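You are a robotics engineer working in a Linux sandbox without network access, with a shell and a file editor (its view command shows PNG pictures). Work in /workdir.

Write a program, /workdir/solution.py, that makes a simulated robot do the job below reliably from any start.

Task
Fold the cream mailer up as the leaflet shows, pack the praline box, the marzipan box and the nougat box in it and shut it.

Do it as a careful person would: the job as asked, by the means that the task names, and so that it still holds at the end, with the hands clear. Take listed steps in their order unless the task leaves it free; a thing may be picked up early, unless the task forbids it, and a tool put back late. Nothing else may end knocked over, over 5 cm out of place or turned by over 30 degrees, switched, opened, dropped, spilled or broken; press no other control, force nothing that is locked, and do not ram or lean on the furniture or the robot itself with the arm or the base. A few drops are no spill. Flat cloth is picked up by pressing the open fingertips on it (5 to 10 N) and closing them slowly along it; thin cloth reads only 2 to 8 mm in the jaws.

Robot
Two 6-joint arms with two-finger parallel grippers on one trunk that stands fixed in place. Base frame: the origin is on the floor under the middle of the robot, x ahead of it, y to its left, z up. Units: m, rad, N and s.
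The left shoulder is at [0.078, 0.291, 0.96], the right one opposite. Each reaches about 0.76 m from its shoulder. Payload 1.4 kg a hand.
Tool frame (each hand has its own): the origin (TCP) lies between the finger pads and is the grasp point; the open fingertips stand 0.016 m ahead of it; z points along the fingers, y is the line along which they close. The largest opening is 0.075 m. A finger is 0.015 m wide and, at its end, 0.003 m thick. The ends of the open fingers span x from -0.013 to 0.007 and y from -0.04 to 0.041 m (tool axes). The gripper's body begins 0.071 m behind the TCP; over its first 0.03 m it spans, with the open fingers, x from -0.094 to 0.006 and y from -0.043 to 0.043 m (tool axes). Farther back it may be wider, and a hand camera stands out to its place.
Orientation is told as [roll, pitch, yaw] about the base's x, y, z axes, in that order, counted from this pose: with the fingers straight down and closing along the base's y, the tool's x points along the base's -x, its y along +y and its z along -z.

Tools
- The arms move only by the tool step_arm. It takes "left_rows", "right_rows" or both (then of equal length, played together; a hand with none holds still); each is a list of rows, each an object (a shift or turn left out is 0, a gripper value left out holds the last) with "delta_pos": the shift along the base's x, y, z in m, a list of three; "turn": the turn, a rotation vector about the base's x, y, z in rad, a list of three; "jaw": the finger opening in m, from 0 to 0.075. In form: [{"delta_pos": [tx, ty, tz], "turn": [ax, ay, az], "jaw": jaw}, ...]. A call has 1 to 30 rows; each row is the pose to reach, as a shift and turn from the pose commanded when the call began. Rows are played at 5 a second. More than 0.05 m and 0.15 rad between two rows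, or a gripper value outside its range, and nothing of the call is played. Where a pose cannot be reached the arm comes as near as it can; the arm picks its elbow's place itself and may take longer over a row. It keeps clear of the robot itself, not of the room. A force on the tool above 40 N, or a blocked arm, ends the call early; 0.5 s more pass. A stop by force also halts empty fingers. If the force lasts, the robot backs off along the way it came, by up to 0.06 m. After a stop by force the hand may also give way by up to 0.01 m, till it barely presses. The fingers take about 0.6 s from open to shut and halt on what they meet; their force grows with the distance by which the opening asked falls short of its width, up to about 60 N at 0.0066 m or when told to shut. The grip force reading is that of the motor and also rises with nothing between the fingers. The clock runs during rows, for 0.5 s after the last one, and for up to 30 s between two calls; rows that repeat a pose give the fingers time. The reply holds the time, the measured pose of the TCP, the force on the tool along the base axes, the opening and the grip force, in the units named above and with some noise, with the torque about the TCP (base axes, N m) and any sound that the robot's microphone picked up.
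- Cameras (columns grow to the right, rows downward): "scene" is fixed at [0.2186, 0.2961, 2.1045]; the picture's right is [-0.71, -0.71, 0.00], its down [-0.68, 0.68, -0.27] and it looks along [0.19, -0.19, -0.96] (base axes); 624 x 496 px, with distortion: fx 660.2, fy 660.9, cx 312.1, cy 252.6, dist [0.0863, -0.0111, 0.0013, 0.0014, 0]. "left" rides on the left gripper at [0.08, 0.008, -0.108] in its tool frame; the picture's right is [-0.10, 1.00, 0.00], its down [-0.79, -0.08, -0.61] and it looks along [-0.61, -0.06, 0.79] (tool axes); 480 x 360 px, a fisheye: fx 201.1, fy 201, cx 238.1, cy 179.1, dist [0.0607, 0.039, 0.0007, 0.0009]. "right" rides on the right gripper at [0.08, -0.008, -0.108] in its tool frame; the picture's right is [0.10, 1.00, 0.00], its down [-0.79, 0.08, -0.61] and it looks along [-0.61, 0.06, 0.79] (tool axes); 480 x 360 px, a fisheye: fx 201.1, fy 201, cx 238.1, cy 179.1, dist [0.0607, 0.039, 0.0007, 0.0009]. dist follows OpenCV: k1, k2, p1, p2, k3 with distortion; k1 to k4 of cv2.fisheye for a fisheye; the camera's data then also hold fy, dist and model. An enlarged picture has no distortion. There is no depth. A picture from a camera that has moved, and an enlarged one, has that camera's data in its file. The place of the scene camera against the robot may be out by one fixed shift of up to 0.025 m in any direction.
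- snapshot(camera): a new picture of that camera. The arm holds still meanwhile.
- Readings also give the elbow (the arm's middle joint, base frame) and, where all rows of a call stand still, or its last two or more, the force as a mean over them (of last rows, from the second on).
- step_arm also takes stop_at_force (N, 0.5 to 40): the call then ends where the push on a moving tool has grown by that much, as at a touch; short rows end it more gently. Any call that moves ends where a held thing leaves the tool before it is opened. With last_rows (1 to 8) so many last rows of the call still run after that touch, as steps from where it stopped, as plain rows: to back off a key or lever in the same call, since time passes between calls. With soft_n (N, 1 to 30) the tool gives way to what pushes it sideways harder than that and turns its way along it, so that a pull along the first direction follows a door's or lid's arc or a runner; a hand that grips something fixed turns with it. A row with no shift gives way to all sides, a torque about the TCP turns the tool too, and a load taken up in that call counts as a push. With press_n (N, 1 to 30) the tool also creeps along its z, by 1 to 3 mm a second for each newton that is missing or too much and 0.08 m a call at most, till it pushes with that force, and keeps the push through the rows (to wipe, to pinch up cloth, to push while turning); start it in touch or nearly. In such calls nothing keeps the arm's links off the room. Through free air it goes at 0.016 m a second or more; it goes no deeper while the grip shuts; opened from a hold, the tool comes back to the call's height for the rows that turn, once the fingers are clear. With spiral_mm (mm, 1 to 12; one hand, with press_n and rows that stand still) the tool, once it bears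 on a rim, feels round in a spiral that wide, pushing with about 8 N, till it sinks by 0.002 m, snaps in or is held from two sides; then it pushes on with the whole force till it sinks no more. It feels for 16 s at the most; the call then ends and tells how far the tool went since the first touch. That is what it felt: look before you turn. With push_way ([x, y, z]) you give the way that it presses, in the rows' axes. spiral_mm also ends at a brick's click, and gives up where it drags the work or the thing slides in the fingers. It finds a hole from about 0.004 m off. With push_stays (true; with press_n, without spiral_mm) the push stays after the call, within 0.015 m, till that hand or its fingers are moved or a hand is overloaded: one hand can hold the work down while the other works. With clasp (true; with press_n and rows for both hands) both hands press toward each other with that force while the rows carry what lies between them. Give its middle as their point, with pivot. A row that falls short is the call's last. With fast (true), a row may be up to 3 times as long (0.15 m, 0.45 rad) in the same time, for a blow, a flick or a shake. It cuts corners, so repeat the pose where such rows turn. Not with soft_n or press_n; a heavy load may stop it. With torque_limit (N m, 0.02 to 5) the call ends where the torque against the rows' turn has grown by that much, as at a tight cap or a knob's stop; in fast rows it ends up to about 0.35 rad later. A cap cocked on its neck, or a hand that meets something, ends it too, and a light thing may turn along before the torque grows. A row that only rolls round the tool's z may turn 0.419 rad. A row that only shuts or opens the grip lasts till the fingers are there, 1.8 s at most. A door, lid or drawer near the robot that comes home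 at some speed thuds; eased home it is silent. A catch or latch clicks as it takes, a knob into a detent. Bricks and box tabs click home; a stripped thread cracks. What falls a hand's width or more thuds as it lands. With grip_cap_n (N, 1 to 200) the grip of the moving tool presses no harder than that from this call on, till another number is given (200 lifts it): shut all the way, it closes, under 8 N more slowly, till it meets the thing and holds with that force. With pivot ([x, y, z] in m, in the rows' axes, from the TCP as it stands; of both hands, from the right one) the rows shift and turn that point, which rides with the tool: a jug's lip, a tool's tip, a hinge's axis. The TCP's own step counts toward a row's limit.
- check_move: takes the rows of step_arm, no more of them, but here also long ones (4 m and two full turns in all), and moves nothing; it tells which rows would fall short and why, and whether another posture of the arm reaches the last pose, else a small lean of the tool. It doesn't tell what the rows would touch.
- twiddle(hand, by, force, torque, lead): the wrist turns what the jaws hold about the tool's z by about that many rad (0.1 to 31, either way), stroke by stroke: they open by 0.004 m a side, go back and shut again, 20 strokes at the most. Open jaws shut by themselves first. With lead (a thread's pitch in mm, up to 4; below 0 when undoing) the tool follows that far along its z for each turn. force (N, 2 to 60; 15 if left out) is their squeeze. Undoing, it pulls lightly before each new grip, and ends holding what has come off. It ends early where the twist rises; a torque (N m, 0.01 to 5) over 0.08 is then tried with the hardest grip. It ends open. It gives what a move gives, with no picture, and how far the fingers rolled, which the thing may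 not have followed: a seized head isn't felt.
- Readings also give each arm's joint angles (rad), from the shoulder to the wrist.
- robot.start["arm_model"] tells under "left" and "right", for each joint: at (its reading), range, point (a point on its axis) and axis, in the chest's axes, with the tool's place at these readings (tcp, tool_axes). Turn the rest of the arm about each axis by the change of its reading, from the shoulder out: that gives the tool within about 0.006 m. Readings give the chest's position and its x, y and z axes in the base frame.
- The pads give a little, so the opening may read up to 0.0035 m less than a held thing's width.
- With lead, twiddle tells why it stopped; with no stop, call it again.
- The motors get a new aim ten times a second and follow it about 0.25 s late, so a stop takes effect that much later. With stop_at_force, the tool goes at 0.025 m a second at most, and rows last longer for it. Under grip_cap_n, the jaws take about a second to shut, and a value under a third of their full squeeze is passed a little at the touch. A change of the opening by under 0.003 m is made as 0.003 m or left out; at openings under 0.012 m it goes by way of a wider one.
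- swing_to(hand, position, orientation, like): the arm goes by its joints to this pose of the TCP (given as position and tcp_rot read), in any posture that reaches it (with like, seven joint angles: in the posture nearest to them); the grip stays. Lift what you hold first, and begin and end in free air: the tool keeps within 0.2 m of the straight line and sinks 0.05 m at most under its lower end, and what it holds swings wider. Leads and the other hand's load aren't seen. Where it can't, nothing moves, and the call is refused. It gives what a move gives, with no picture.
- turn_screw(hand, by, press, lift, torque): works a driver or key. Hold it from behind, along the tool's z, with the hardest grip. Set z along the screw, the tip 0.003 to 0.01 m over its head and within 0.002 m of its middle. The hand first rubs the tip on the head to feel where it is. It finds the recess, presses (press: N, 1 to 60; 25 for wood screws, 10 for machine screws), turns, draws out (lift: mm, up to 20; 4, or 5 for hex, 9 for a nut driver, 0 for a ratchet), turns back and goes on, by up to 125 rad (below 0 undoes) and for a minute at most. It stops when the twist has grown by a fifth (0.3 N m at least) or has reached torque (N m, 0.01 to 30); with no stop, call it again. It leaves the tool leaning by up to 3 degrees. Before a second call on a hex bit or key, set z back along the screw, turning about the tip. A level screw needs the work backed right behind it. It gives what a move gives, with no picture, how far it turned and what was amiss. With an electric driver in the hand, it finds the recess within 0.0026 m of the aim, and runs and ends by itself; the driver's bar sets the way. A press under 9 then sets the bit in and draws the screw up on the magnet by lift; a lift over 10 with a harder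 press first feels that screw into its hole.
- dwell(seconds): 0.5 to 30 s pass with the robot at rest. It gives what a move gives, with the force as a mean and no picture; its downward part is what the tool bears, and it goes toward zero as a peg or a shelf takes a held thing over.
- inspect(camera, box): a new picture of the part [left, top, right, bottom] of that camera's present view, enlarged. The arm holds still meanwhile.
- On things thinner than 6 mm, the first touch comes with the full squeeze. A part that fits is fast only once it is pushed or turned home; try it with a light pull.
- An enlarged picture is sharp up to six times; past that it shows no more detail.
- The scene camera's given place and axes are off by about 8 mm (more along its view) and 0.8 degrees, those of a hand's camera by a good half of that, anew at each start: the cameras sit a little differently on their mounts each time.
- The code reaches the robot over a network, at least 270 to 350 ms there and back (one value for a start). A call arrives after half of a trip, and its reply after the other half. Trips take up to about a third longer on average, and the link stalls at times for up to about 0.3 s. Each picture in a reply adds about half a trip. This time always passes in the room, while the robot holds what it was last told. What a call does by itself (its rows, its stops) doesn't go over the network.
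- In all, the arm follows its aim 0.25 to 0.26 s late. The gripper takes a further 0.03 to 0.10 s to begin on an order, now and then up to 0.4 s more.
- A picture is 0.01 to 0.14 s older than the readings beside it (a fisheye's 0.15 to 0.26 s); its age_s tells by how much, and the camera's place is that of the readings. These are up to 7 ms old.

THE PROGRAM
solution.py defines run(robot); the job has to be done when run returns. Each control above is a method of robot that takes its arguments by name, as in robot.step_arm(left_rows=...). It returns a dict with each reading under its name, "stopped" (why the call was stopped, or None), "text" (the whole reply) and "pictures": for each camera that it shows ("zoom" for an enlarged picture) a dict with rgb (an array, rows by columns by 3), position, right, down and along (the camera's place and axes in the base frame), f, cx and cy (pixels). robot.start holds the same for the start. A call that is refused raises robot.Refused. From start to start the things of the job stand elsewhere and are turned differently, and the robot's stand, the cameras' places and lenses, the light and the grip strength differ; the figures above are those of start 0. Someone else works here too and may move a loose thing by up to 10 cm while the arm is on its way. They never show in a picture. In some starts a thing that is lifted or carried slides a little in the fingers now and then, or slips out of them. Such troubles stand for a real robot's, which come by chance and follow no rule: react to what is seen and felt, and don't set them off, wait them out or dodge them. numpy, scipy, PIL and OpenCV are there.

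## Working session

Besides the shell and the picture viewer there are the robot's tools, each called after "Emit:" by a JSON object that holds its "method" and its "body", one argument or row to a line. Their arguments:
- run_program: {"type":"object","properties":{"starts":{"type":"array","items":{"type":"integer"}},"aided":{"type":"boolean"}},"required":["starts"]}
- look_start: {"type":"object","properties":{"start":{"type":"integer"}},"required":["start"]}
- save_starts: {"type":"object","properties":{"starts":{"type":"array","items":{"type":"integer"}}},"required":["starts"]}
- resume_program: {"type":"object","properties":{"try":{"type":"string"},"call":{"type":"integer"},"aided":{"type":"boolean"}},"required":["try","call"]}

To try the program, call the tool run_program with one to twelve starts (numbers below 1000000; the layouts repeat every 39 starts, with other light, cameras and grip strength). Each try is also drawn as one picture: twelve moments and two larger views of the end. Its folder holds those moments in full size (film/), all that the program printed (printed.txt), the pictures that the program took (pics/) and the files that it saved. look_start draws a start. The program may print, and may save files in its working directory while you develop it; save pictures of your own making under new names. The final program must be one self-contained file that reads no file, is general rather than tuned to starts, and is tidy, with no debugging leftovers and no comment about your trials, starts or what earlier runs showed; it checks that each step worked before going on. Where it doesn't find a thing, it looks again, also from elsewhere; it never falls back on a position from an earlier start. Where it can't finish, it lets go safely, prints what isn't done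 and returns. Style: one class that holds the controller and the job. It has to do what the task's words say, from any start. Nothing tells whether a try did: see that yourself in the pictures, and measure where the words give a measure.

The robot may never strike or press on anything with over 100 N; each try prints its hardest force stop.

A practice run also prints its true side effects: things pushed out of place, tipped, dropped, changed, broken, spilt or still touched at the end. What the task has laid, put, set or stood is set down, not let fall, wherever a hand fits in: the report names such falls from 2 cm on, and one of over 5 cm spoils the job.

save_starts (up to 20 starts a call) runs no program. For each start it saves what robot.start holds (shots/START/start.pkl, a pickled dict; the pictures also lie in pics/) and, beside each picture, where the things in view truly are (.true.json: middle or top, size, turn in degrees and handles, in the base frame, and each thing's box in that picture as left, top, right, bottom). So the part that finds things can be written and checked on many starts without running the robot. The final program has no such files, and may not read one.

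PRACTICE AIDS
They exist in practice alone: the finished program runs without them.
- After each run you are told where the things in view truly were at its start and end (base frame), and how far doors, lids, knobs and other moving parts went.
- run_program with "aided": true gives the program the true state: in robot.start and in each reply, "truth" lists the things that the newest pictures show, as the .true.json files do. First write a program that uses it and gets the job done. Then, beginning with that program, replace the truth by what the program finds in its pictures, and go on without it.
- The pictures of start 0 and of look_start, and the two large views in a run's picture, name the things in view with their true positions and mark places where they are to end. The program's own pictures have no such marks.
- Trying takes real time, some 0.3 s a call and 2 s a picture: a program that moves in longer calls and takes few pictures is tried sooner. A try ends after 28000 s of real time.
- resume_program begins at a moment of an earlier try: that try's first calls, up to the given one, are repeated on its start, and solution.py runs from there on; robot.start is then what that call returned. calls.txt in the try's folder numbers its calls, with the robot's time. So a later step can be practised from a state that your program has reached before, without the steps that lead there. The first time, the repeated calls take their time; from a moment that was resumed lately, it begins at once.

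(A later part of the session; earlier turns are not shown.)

View /tmp/m.png

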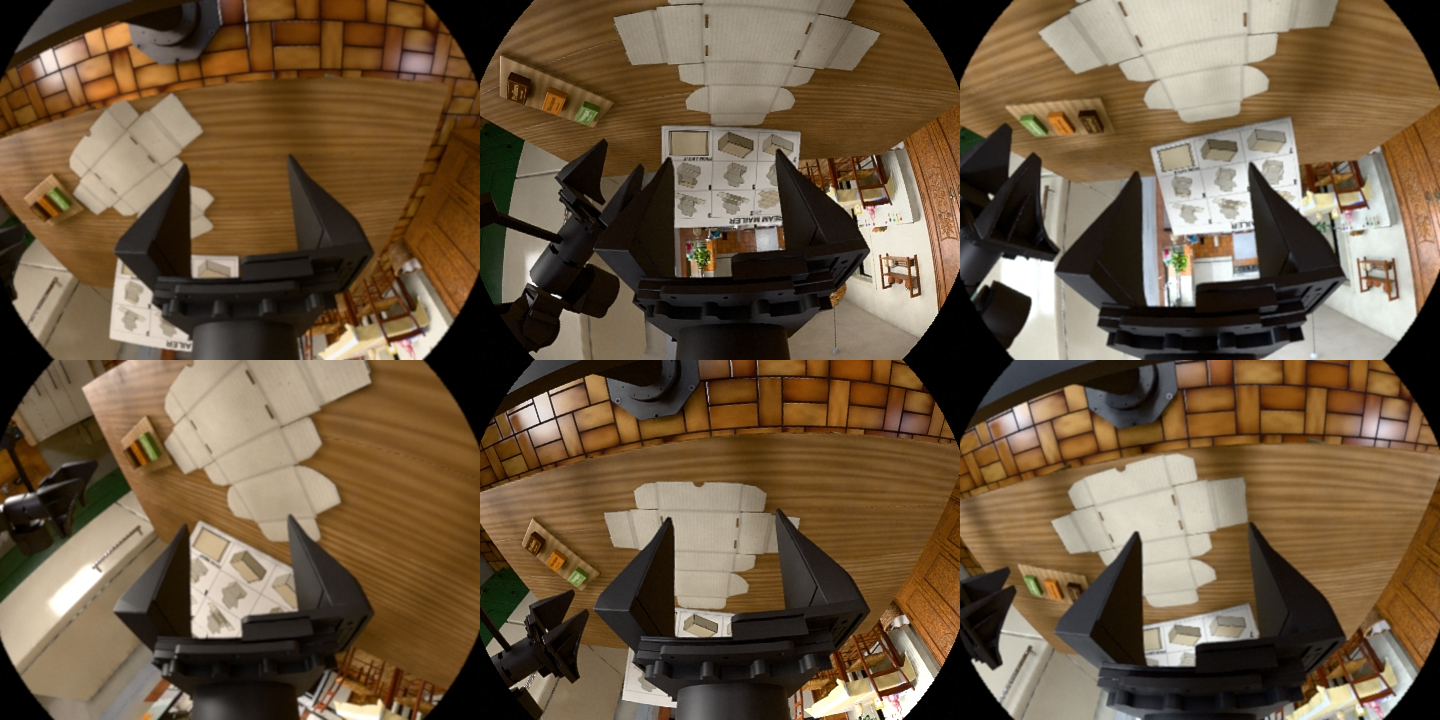

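```bash
cd /workdir; wc -l dev/job.py; grep -n "def \|^class " dev/job.py
```

```text
2124 dev/job.py
59:def turn(vector):
63:def linked(axes, points, angles, parents):
75:def turn_of(matrix):
79:def unit(vector):
83:def wrapped(angle):
87:def sind(angle):
91:def cosd(angle):
95:def make_panels():
97:    def whole(half):
124:def outer_edge(name):
132:def raster(outlines, holes=()):
140:def look_up(table, uv, *index):
146:def covered(mask, uv, *index):
150:def make_hand():
166:def make_edges():
212:def project(view, points):
231:def sample(image, pixels):
237:class Setback(Exception):
241:class MailerJob:
242:    def __init__(self, robot):
263:    def learn_arm(self, hand):
277:    def read_pose(self, hand):
281:    def read_joints(self, hand):
285:    def forward(self, hand, q):
291:    def inverse(self, hand, place, axes, q):
303:    def sag(self, hand, q):
308:    def true_pose(self, hand, q, state=None):
316:    def joints_for(self, hand, place, axes, guess):
326:    def pose(self, hand):
329:    def resync(self, hand):
335:    def plan(self, hand, aims, pace):
365:    def reach(self, hand, place, axes, guess):
371:    def leverage(self, hand, row):
376:    def command(self, hand, row):
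384:    def force(self, hand):
391:    def move(self, ways, pace=30, trimmed=False, cap=200):
409:    def travel(self, ways):
420:    def correct(self, hand, firm=None):
430:    def steer(self, hand, aims, chunk=3, pace=8, within=2.0, tries=3, trimmed=False, cap=200):
443:    def play(self, steps, cap):
464:    def fold(self, name):
467:    def set_folds(self, folds):
471:    def basis(self):
474:    def world(self, point):
477:    def local(self, point):
481:    def attitude(heading=0.0, lean_u=0.0, lean_v=0.0):
486:    def aim(self, point, axes=None, jaw=None, force=(0, 0, 0), torque=(0, 0, 0), at=(0, 0, 16), **more):
500:    def frames(self, state=None):
507:    def make_view(self, camera, picture):
519:    def unhidden(self, view):
535:    def snap(self, camera):
538:    def camera_pose(self, view, state):
544:    def seat_camera(self, hand, views):
557:        def seated(change):
560:        def pixels(change, points):
581:    def edge_points(self, rots, shifts, eye, pick=slice(None)):
593:    def crossings(rots, shifts, eye, points):
601:    def edges_in_sight(self, view, state, every=1):
618:    def pixel_values(image, pixels, *index):
622:    def match_edges(self, view, state, reach):
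645:    def edge_maps(view, spread):
656:    def support(self, views, state, moves=np.zeros((1, 2))):
665:    def search(self, views):
669:        def around(k, step):
692:    def edge_system(self, view, state, match):
708:    def camera_twists(self, view, state):
713:    def loosen(self, shift, yaw, folds=np.zeros(len(NAMES))):
717:    def track(self, views, reaches=(4, 3, 2, 2), start=None):
743:    def top_view(self, view, height, pitch):
753:    def tints(self, view):
755:        def split(colour):
766:    def off_blank(self, points):
770:    def find_table_edge(self, views):
782:    def find_leaflet(self, view):
799:    def treat_evidence(self, view, name):
801:        def above(value, limit, width):
813:    def search_treat(self, view, name, height):
832:    def fit_treat(self, views, name, centre, yaw):
855:    def search_blank(self, view, near=None):
884:    def scene(self, folds, place=None, tip=("front", 0.0)):
894:    def body(self, hand, q, jaw):
901:    def obstacle(self, hand):
904:    def room(self, points, scene, touch, other, least=-np.inf):
924:    def slack(self, hand, q):
929:    def rehearse(self, hand, aims, other=None, least=0.0):
951:    def go_to(self, hand, aim):
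953:        def detours(axes):
981:    def vantage(self, hand, target, far, ahead, aside, spin=0):
992:    def park(self, hand, first=0):
1004:    def survey(self):
1029:    def lookout(x, y, lean):
1032:    def overview(self):
1045:    def calibrate(self, hand):
1067:    def take_bearings(self, view):
1080:    def apart(first, second):
1084:    def locate(self, views):
1113:    def led(self):
1117:    def glance(self, hand):
1123:    def look(self):
1134:    def spot_treat(self, view, name):
1147:    def find_treat(self, name):
1162:    def course(self, *stops, step=8):
1172:    def at_rest(self, path):
1182:    def effort(self, name, aim, folds, rests, press):
1196:    def grasp(spot, into, side):
1201:    def pinches(self, name):
1220:    def on_panel(name, grasp, scene, jaw=0.0, back=0.0, **more):
1226:    def find_hold(self, hand, bodies, scenes, spots):
1248:    def press(self, hand, aim, force):
1252:    def let_go(self, *hands):
1257:    def plan_grip(self, hand, name, start, scenes, bodies):
1270:    def clear_of(name):
1274:    def pinch(self, hand, name, grasp):
1283:    def gripping(self, hand):
1286:    def check_pinch(self, hand):
1290:    def holding(self, hand, scene, press=0.0, **more):
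1293:    def lead(self, hand, path, press=0.0, stay=0):
1305:    def relax(self, hand):
1309:    def tow(self, hand, goal):
1317:    def release(self, hand):
1323:    def leeway(self, places):
1334:    def suppose(self, places, plan):
1347:    def places_near(self, x, y, yaw, inset=0.06):
1354:    def flat_places(self):
1361:    def arrange(self, plan, places):
1371:    def bring(self, goal):
1385:    def route(self, goal):
1402:    def slide(self, places, force=8.0):
1441:    def leant(self, hand, point):
1449:    def by_flap(self, name, axes, far, height, jaw=28, force=(0, 0), aside=0.0, **more):
1456:    def lift_by_edge(self, hand, name, axes, push):
1480:    def push_over(self, name, axes, first, last, aside=0.0):
1485:        def at(angle, gap, pushing):
1499:    def bodies(self, hand, aims, other=None):
1504:    def wing_axes(self, aims_for):
1518:    def plan_wing(self):
1527:    def raise_wing(self):
1547:    def plan_back(self):
1564:    def raise_back(self):
1580:    def plan_crease(self, grasp):
1591:    def crease_front(self):
1593:        def plan():
1620:    def plan_push(self):
1637:    def push_aims(self, grasp, angle):
1641:    def farthest(self, hand, name, grasp, first):
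1645:    def push_front(self):
1670:    def thread(self, hand, stations, ways):
1690:    def touching(self, name, spot, axes, scene, gap=0.0, force=0.0, back=0.0, **more):
1698:    def plan_swing(self, hand, name, last):
1710:    def push_spot(hand, name):
1714:    def swing_aims(self, hand, name, turning, last):
1719:        def at(angle, gap=0.0, share=0.0, back=0.0):
1729:    def swing_flap(self, hand, name, turning, last):
1739:    def roll_aims(self, side, along, lean_v, roll=10.0):
1745:        def axes(lean):
1775:    def plan_roll(self, hand):
1786:    def roll_side(self, hand, way):
1799:    def find_top(self, hand, u, v, scenes, bodies):
1812:    def press_top(self, hand, aim, force):
1819:    def plan_side(self, hand, start):
1832:    def loose_ears(self, side):
1835:    def joints_at(self, hand, aim):
1838:    def fold_side(self, hand):
1840:        def plan():
1873:    def latch(self, folds):
1884:    def loose_flaps(self, hand):
1888:    def plan_flaps(self, hand):
1893:        def plan(held, lid):
1912:    def fold_flaps(self, hand):
1923:    def box_places(self):
1926:    def shut_aims(self, u, heading, lean_u):
1930:        def at(lid, tuck, lean, jaw=None, push=2.0, gap=0.0, up=0.0, **more):
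1947:    def plan_shut(self):
1962:    def shut(self):
1986:    def pick_aims(self, name, way):
1996:    def place_aims(self, name, way, lean):
2003:    def plan_pick(self, name):
2013:    def plan_place(self, name, way):
2020:    def pack(self, name):
2038:    def inside(self, name):
2041:    def carry(self, name, way, lean):
2070:    def check_grip(self, name):
2076:    def next_step(self):
2097:    def let_go_of_all(self):
2109:    def work(self):
```

```bash
cd /workdir; sed -n 1,58p dev/job.py; sed -n 237,506p dev/job.py
```

```text
"""Fold the mailer as its leaflet shows, pack the three treat boxes and shut it."""
from collections import Counter
from itertools import product

import cv2
import numpy as np
from scipy.spatial import cKDTree
from scipy.spatial.transform import Rotation, Slerp

HANDS = ("left", "right")
TABLE = 0.72
UP = np.array([0.0, 0.0, 1.0])
TIP = np.array([0.0, 0.0, 0.016])
DOWNWARD = np.diag([-1.0, 1.0, -1.0])
JOINTS = [0, 1, 3, 4, 5, 6]
STIFFNESS = np.array([80.0, 80.0, 80.0, 12.0, 10.0, 10.0])
FRICTION_LAG = np.array([4.0, 13.0, 8.0, 10.0, 9.0, 7.0]) * 1e-3
UNSEEN_GIVE = np.array([0.0, 0.0, 0.0, 0.01, 0.01, 0.01])
STRAIGHT_ELBOW = 0.25
HALF_CARD = 0.0015
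OTHER = {"left": "right", "right": "left"}
SIGN = {"left": -1, "right": 1}
SIDE = (" outer", " top", " inner")
EARS = (" front ear", " back ear")
OPEN = 0.03
FLOOR_SPOTS = sorted(product((0, -30, 30, -60, 60), (0, -22, 22, -42, 42)), key=lambda spot: np.hypot(*spot))
HOLD_WAYS = sorted(product((0, -30, 30, -60, 60, -90, 90, -120, 120), (0, 12, -12, 23, -23, 33, -33), (0, -10, -20, -30, 10)),
                   key=lambda way: np.hypot(*way[1:]))
# Rolling a side up: its three creases' angles, the finger's distance down the inner wall, the hand's lean.
SIDE_ROLL = ((14, 3, 3, 47, 55), (40, 8, 8, 46, 50), (65, 8, 8, 44, 44), (90, 12, 8, 42, 35), (90, 44, 13, 42, 24),
             (90, 74, 14, 42, 12), (90, 86, 30, 42, 6), (90, 90, 50, 43, 2), (90, 88, 72, 45, 0))
ELASTIC = 11.0
KEPT = 0.6
SLIP = 0.45
YIELD = 18.0
EAR_PEAK = 156.0
WING_UP = 92.0
# Leading the back wall over: its angle, and those of the lid, the wing and the ears that the table bends.
BACK_COURSE = ((35, 0, 25, 0), (70, 0, 5, 0), (100, 0, 0, 0), (134, -34, -8, 0), (162, -62, -15, -75))
# The lid's flaps: the least angle at which each goes into the box, and how far it is swung over.
FLAPS = {"tuck": (68, 164), "left wing": (83, 165), "right wing": (83, 165)}
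MOST_TRIES = 6
ROOMY = 12.0
HOOK = 28.0
TREATS = {"praline box": (0.020, 0.037, 0.0095), "marzipan box": (0.020, 0.038, 0.0085), "nougat box": (0.019, 0.036, 0.0085)}
SLOT = {"praline box": -46, "marzipan box": 46, "nougat box": 0}
GENTLE = 10.0
BOARD = 0.01
# Ways to look at something: distance, lean back, lean outward, turn about the fingers.
PARKS = [(0.26, 12, 38), (0.28, 0, 32), (0.28, 26, 44)]
SURVEY_WAYS = [(0.24, 0, 10, 0), (0.17, 8, 8, 0), (0.13, 15, 20, 70), (0.13, 25, -10, -35), (0.14, 15, 45, 0)]
LOOKOUTS = [(0.25, 0.52, 0), (0.32, 0.2, 0), (0.4, 0.1, 14)]
VIAS = [(0, 0.1, 0.24), (-0.06, 0.2, 0.2), (-0.08, 0.1, 0.3)]
SEARCH_SPOTS = [(0.47, -0.22), (0.36, -0.24), (0.58, -0.2), (0.45, -0.05), (0.47, -0.36), (0.42, 0.12)]

g=lambda v:','.join(f'{x:.0f}' for x in v)


class Setback(Exception):
    """A step cannot go on as planned."""


class MailerJob:
    def __init__(self, robot):
        self.robot = robot
        self.reading = robot.start
        self.state = np.zeros(FOLD.stop)
        self.cov = np.diag(np.r_[ARM_SPREAD, ARM_SPREAD, 1.0, 1.0, 1.0, np.full(len(NAMES), 1e-4)] ** 2)
        self.chain, self.mount, self.lens = {}, {}, {}
        self.sent, self.last, self.jaw, self.trim = {}, {}, {}, {}
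        self.blocks = {"platform": PLATFORM}
        self.rests = dict.fromkeys(NAMES, 0.0)
        self.held, self.carried = {}, None
        self.table_edge = 0.31
        self.wood = {}
        self.latched, self.packed, self.clicks = set(), set(), 0
        self.seen = np.zeros(len(NAMES))
        self.lag = {hand: np.array([FRICTION_LAG, FRICTION_LAG]) for hand in HANDS}
        for hand in HANDS:
            self.learn_arm(hand)
            self.resync(hand)

    # ---- the arms ----

    def learn_arm(self, hand):
        start = self.robot.start
        model, picture = start["arm_model"][hand], start["pictures"][hand]
        chest = np.array(start["chest position"])
        self.chain[hand] = dict(
            at=np.array(model["at"])[JOINTS], limits=np.array(model["range"])[JOINTS],
            points=np.array(model["point"])[JOINTS] + chest, axes=unit(np.array(model["axis"])[JOINTS]),
            tcp=np.array(model["tcp"]) + chest, tool=turn(turn_of(np.array(model["tool_axes"]).T)),
            rest=np.array([0.6 if hand == "left" else -0.6, 0.5, 1.2, 0.8, 1.57, 0.0]))
        self.chain[hand]["limits"][2, 0] = STRAIGHT_ELBOW
        place, axes = self.read_pose(hand)
        camera = np.c_[picture["right"], picture["down"], picture["along"]]
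        self.mount[hand] = self.lens[hand] = (axes.T @ (picture["position"] - place), turn(turn_of(axes.T @ camera)))

    def read_pose(self, hand):
        axes = Rotation.from_euler("xyz", self.reading[hand + "_tcp_rot"]).as_matrix() @ DOWNWARD
        return np.array(self.reading[hand + "_position"]), axes

    def read_joints(self, hand):
        guess = np.array(self.reading[hand + "_joint angles"])[JOINTS]
        return self.inverse(hand, *self.read_pose(hand), guess)[0]

    def forward(self, hand, q):
        chain = self.chain[hand]
        rots, shifts = linked(chain["axes"], chain["points"], q - chain["at"], range(-1, 5))
        points, axes = ((rots @ chain[key][..., None])[..., 0] for key in ("points", "axes"))
        return rots[-1] @ chain["tcp"] + shifts[-1], rots[-1] @ chain["tool"], points + shifts, axes

    def inverse(self, hand, place, axes, q):
        limits = self.chain[hand]["limits"]
        for _ in range(40):
            here, rot, points, hinges = self.forward(hand, q)
            error = np.concatenate([place - here, 0.2 * cv2.Rodrigues(axes @ rot.T)[0].ravel()])
            if np.abs(error).max() < 1e-5:
                break
            jac = np.concatenate([np.cross(hinges, here - points), 0.2 * hinges], 1).T
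            step = jac.T @ np.linalg.solve(jac @ jac.T + 1e-5 * np.eye(6), error)
            q = np.clip(q + step * min(1, 0.4 / np.abs(step).max()), limits[:, 0] - 0.1, limits[:, 1] + 0.1)
        return q, np.linalg.norm(error)

    def sag(self, hand, q):
        """How far the wrist hangs under the hand's weight without its motors telling."""
        place, axes, points, hinges = self.forward(hand, q)
        return UNSEEN_GIVE * (np.cross(hinges, place + axes @ (-0.03, 0, -0.12) - points) @ (-11 * UP))

    def true_pose(self, hand, q, state=None):
        errors = (self.state if state is None else state)[ARM[hand]]
        place, axes = self.forward(hand, q + errors[:6] + self.sag(hand, q))[:2]
        base, tilt = self.chain[hand]["points"][0], turn(errors[9:12])
        tip = base + tilt @ (place + axes @ TIP - base) + errors[6:9] + errors[18:]
        axes = turn(errors[15:18]) @ tilt @ axes
        return tip - axes @ TIP, axes

    def joints_for(self, hand, place, axes, guess):
        """The readings at which the tool truly has this pose, and whether the arm gets there."""
        errors, limits = self.state[ARM[hand]], self.chain[hand]["limits"]
        base, tilt = self.chain[hand]["points"][0], turn(errors[9:12])
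        tip = base + tilt.T @ (place + axes @ TIP - errors[6:9] - errors[18:] - base)
        axes = tilt.T @ turn(-errors[15:18]) @ axes
        q, miss = self.inverse(hand, tip - axes @ TIP, axes, guess + errors[:6])
        q = q - errors[:6] - self.sag(hand, q)
        return q, miss < 1e-3 and (q > limits[:, 0] + 0.02).all() and (q < limits[:, 1] - 0.02).all()

    def pose(self, hand):
        return self.true_pose(hand, self.read_joints(hand))

    def resync(self, hand):
        self.sent[hand] = self.read_pose(hand)
        self.last[hand] = dict(q=self.read_joints(hand), jaw=self.reading[hand + "_width"], at=TIP, load=np.zeros(6),
                               way=np.zeros(6))
        self.jaw[hand], self.trim[hand] = self.last[hand]["jaw"], np.zeros(6)

    def plan(self, hand, aims, pace):
        """Rows of joint readings that lead through the aims: straight lines, or by the joints for a swing."""
        rows = [self.last[hand]]
        for aim in aims:
            old = rows[-1]
            place, axes = self.true_pose(hand, old["q"])
            at, load, jaw = aim.get("at", TIP), aim.get("load", np.zeros(6)), aim.get("jaw", old["jaw"])
            start = place + axes @ at
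            end, twist = aim.get("point", start), turn_of(aim.get("axes", axes) @ axes.T)
            step = aim.get("pace", pace) / 1000
            count = max(np.linalg.norm(end - start) / step, np.linalg.norm(twist) / min(0.11, 0.03 + 4 * step),
                        np.linalg.norm((load - old["load"])[:3]) / 3, aim.get("rows", 1))
            if aim.get("swing"):
                goal = self.reach(hand, end - aim["axes"] @ at, aim["axes"], self.chain[hand]["rest"])
                count = max(count, np.abs(goal - old["q"]) @ (14, 14, 10, 5, 5, 3) / 1.5, np.abs(goal - old["q"]).max() * 10)
            count = int(np.ceil(count - 1e-6))
            parts = np.arange(1, count + 1) / count
            if aim is aims[-1] and np.linalg.norm(end - start) / count > 0.007:
                parts = np.r_[parts[:-1], 1 - 0.4 / count, 1 - 0.12 / count, 1]
            for part in parts:
                if aim.get("swing"):
                    q = old["q"] + part * (goal - old["q"])
                else:
                    rot = turn(twist * part) @ axes
                    q = self.reach(hand, start + (end - start) * part - rot @ at, rot, rows[-1]["q"])
                rows.append(dict(q=q, at=at, load=old["load"] + (load - old["load"]) * part, folds=aim.get("folds", {}),
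                                 jaw=old["jaw"] + (jaw - old["jaw"]) * part if aim.get("ease") else jaw,
                                 way=np.clip(rows[-1]["way"] + (q - rows[-1]["q"]) / 0.0015, -1, 1)))
        return rows

    def reach(self, hand, place, axes, guess):
        q, possible = self.joints_for(hand, place, axes, guess)
        if not possible:
            raise Setback(f"the {hand} hand cannot reach {np.round(place, 3)} {np.round(q, 2)}")
        return q

    def leverage(self, hand, row):
        """How the row's tool point shifts and turns with each joint."""
        place, axes, points, hinges = self.forward(hand, row["q"])
        return np.c_[np.cross(hinges, place + axes @ row["at"] - points), hinges]

    def command(self, hand, row):
        """The pose to ask for so that the soft joints come to the row's readings and push with its load."""
        lag = row["way"] * np.where(row["way"] > 0, *self.lag[hand])
        give = self.leverage(hand, row) @ row["load"] / STIFFNESS
        q = row["q"] + give / max(1, np.abs(give).max() / 0.15) + lag + self.trim[hand]
        limits = self.chain[hand]["limits"]
        return self.forward(hand, np.clip(q, limits[:, 0] + 0.01, limits[:, 1] - 0.01))[:2]

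    def force(self, hand):
        """The force that the tool exerts, from how far the joints stay behind their command."""
        row, q = self.last[hand], self.read_joints(hand)
        behind = self.inverse(hand, *self.sent[hand], q)[0] - q - row["way"] * np.where(row["way"] > 0, *self.lag[hand])
        weight = 1 / FRICTION_LAG
        return np.linalg.lstsq(self.leverage(hand, dict(row, q=q))[:, :3] * (weight / STIFFNESS)[:, None], behind * weight)[0]

    def move(self, ways, pace=30, trimmed=False, cap=200):
        """Play each hand's aims; pace is the longest step of a row in mm, cap the hardest grip in N."""
        plans = {hand: self.plan(hand, aims, pace) for hand, aims in ways.items()}
        length, poses, steps = max(map(len, plans.values())), dict(self.sent), []
        for hand, rows in plans.items():
            rows += rows[-1:] * (length - len(rows))
            self.trim[hand] = self.trim[hand] * trimmed
        for i in range(1, length):
            before, poses = poses, {hand: self.command(hand, rows[i]) for hand, rows in plans.items()}
            gaps = {hand: (poses[hand][0] - before[hand][0], turn_of(poses[hand][1] @ before[hand][1].T)) for hand in plans}
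            parts = 1 + int(max(max(np.linalg.norm(shift) / 0.046, np.linalg.norm(twist) / 0.14) for shift, twist in gaps.values()))
            for part in np.arange(1, parts + 1) / parts:
                steps.append({hand: (before[hand][0] + part * shift, turn(part * twist) @ before[hand][1], plans[hand][i])
                              for hand, (shift, twist) in gaps.items()})
        steps.append(steps[-1])
        for first in range(0, len(steps), 30):
            self.play(steps[first:first + 30], cap)

    def travel(self, ways):
        """Move through free air, and learn from where the joints come to rest how much they stick."""
        before = {hand: self.last[hand]["q"] for hand in ways}
        self.move(ways)
        for hand in ways:
            row = self.last[hand]
            short = (row["q"] - self.read_joints(hand)) * row["way"]
            for j in np.flatnonzero(((row["q"] - before[hand]) * row["way"] > 0.04) & (np.abs(row["way"]) == 1)):
                shares = (0.4, 0.2) if row["way"][j] > 0 else (0.2, 0.4)
                self.lag[hand][:, j] = np.clip(self.lag[hand][:, j] + np.multiply(shares, np.clip(short[j], -0.01, 0.01)), 0, 0.03)

    def correct(self, hand, firm=None):
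        """Trim the commands by what the joints fall short, except along a firm contact. Gives the miss in mm."""
        row = self.last[hand]
        short, lever = row["q"] - self.read_joints(hand), self.leverage(hand, row)[:, :3]
        if firm is not None:
            torque = lever @ firm
            short -= torque / STIFFNESS * (torque @ short) / (torque @ (torque / STIFFNESS))
        self.trim[hand] = np.clip(self.trim[hand] + short, -3 / STIFFNESS - 0.01, 3 / STIFFNESS + 0.01)
        return np.linalg.norm(short @ lever) * 1000

    def steer(self, hand, aims, chunk=3, pace=8, within=2.0, tries=3, trimmed=False, cap=200):
        """Lead one hand through the aims in short stretches, correcting it by its readings."""
        for first in range(0, len(aims), chunk):
            stretch = aims[first:first + chunk]
            partner = {OTHER[hand]: [aim["partner"] for aim in stretch]} if "partner" in stretch[0] else {}
            self.move({hand: stretch} | partner, pace, trimmed or first > 0, cap)
            miss = self.correct(hand, stretch[-1].get("firm"))
        for _ in range(tries):
            if miss < within:
                break
            self.move({hand: [dict(aims[-1], swing=False, rows=1)]}, pace, True, cap)
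            miss = self.correct(hand, aims[-1].get("firm"))

    def play(self, steps, cap):
        calls = {}
        for hand in steps[0]:
            (origin, basis), calls[hand + "_rows"] = self.sent[hand], []
            for place, axes, row in (step[hand] for step in steps):
                order = dict(delta_pos=(place - origin).tolist(), turn=turn_of(axes @ basis.T).tolist())
                if abs(row["jaw"] - self.jaw[hand]) >= 0.003:
                    order["jaw"] = self.jaw[hand] = float(row["jaw"])
                calls[hand + "_rows"].append(order)
                self.sent[hand], self.last[hand] = (place, axes), dict(row, folds={})
                self.set_folds(row.get("folds", {}))
        self.reading = self.robot.step_arm(**calls, grip_cap_n=GENTLE if self.carried else cap)
        self.clicks += self.reading["text"].count("click")
        halted = [hand for hand in HANDS if self.reading["stopped"] or f"{hand} hand out of reach" in self.reading["text"]]
        for hand in halted:
            self.resync(hand)
        if halted:
            raise Setback(self.reading["stopped"] or f"the {halted[0]} hand fell short")

    # ---- the mailer's own frame: mm, u to its right, v toward its lid, heights above the table ----

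    def fold(self, name):
        return float(np.degrees(self.state[FOLD][NAMES.index(name)]))

    def set_folds(self, folds):
        for name, angle in folds.items():
            self.state[FOLD][NAMES.index(name)] = np.radians(angle)

    def basis(self):
        return turn(UP * self.state[PLACE][2])

    def world(self, point):
        return np.r_[self.state[PLACE][:2], TABLE] + self.basis() @ point / 1000

    def local(self, point):
        return (point - np.r_[self.state[PLACE][:2], TABLE]) @ self.basis() * 1000

    @staticmethod
    def attitude(heading=0.0, lean_u=0.0, lean_v=0.0):
        """Fingers down with the camera in front, turned by the heading, then the wrist leant toward u and v."""
        down = np.array([[0.0, -1.0, 0.0], [-1.0, 0.0, 0.0], [0.0, 0.0, -1.0]])
        return turn(np.radians([-lean_v, lean_u, 0])) @ turn(UP * np.radians(heading)) @ down

    def aim(self, point, axes=None, jaw=None, force=(0, 0, 0), torque=(0, 0, 0), at=(0, 0, 16), **more):
        """A waypoint: the tool's point `at` is to be at this point and exert this force and torque."""
        basis = self.basis()
        more.update(point=self.world(point), at=np.array(at) / 1000, load=np.r_[basis @ force, basis @ torque])
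        if axes is not None:
            more["axes"] = basis @ axes
        if "firm" in more:
            more["firm"] = basis @ more["firm"]
        if jaw is not None:
            more["jaw"] = jaw / 1000
        return more

    # ---- seeing ----

    def frames(self, state=None):
        """Rotation and shift that carry each panel from the flat drawing to where it is."""
        state = self.state if state is None else state
        (x, y, yaw), (rots, shifts) = state[PLACE], linked(AXES, HINGES, state[FOLD] * (np.arange(len(NAMES)) > 0), PARENTS)
        basis = turn(UP * yaw)
        return basis @ rots, shifts @ basis.T + (x, y, TABLE + HALF_CARD)
```

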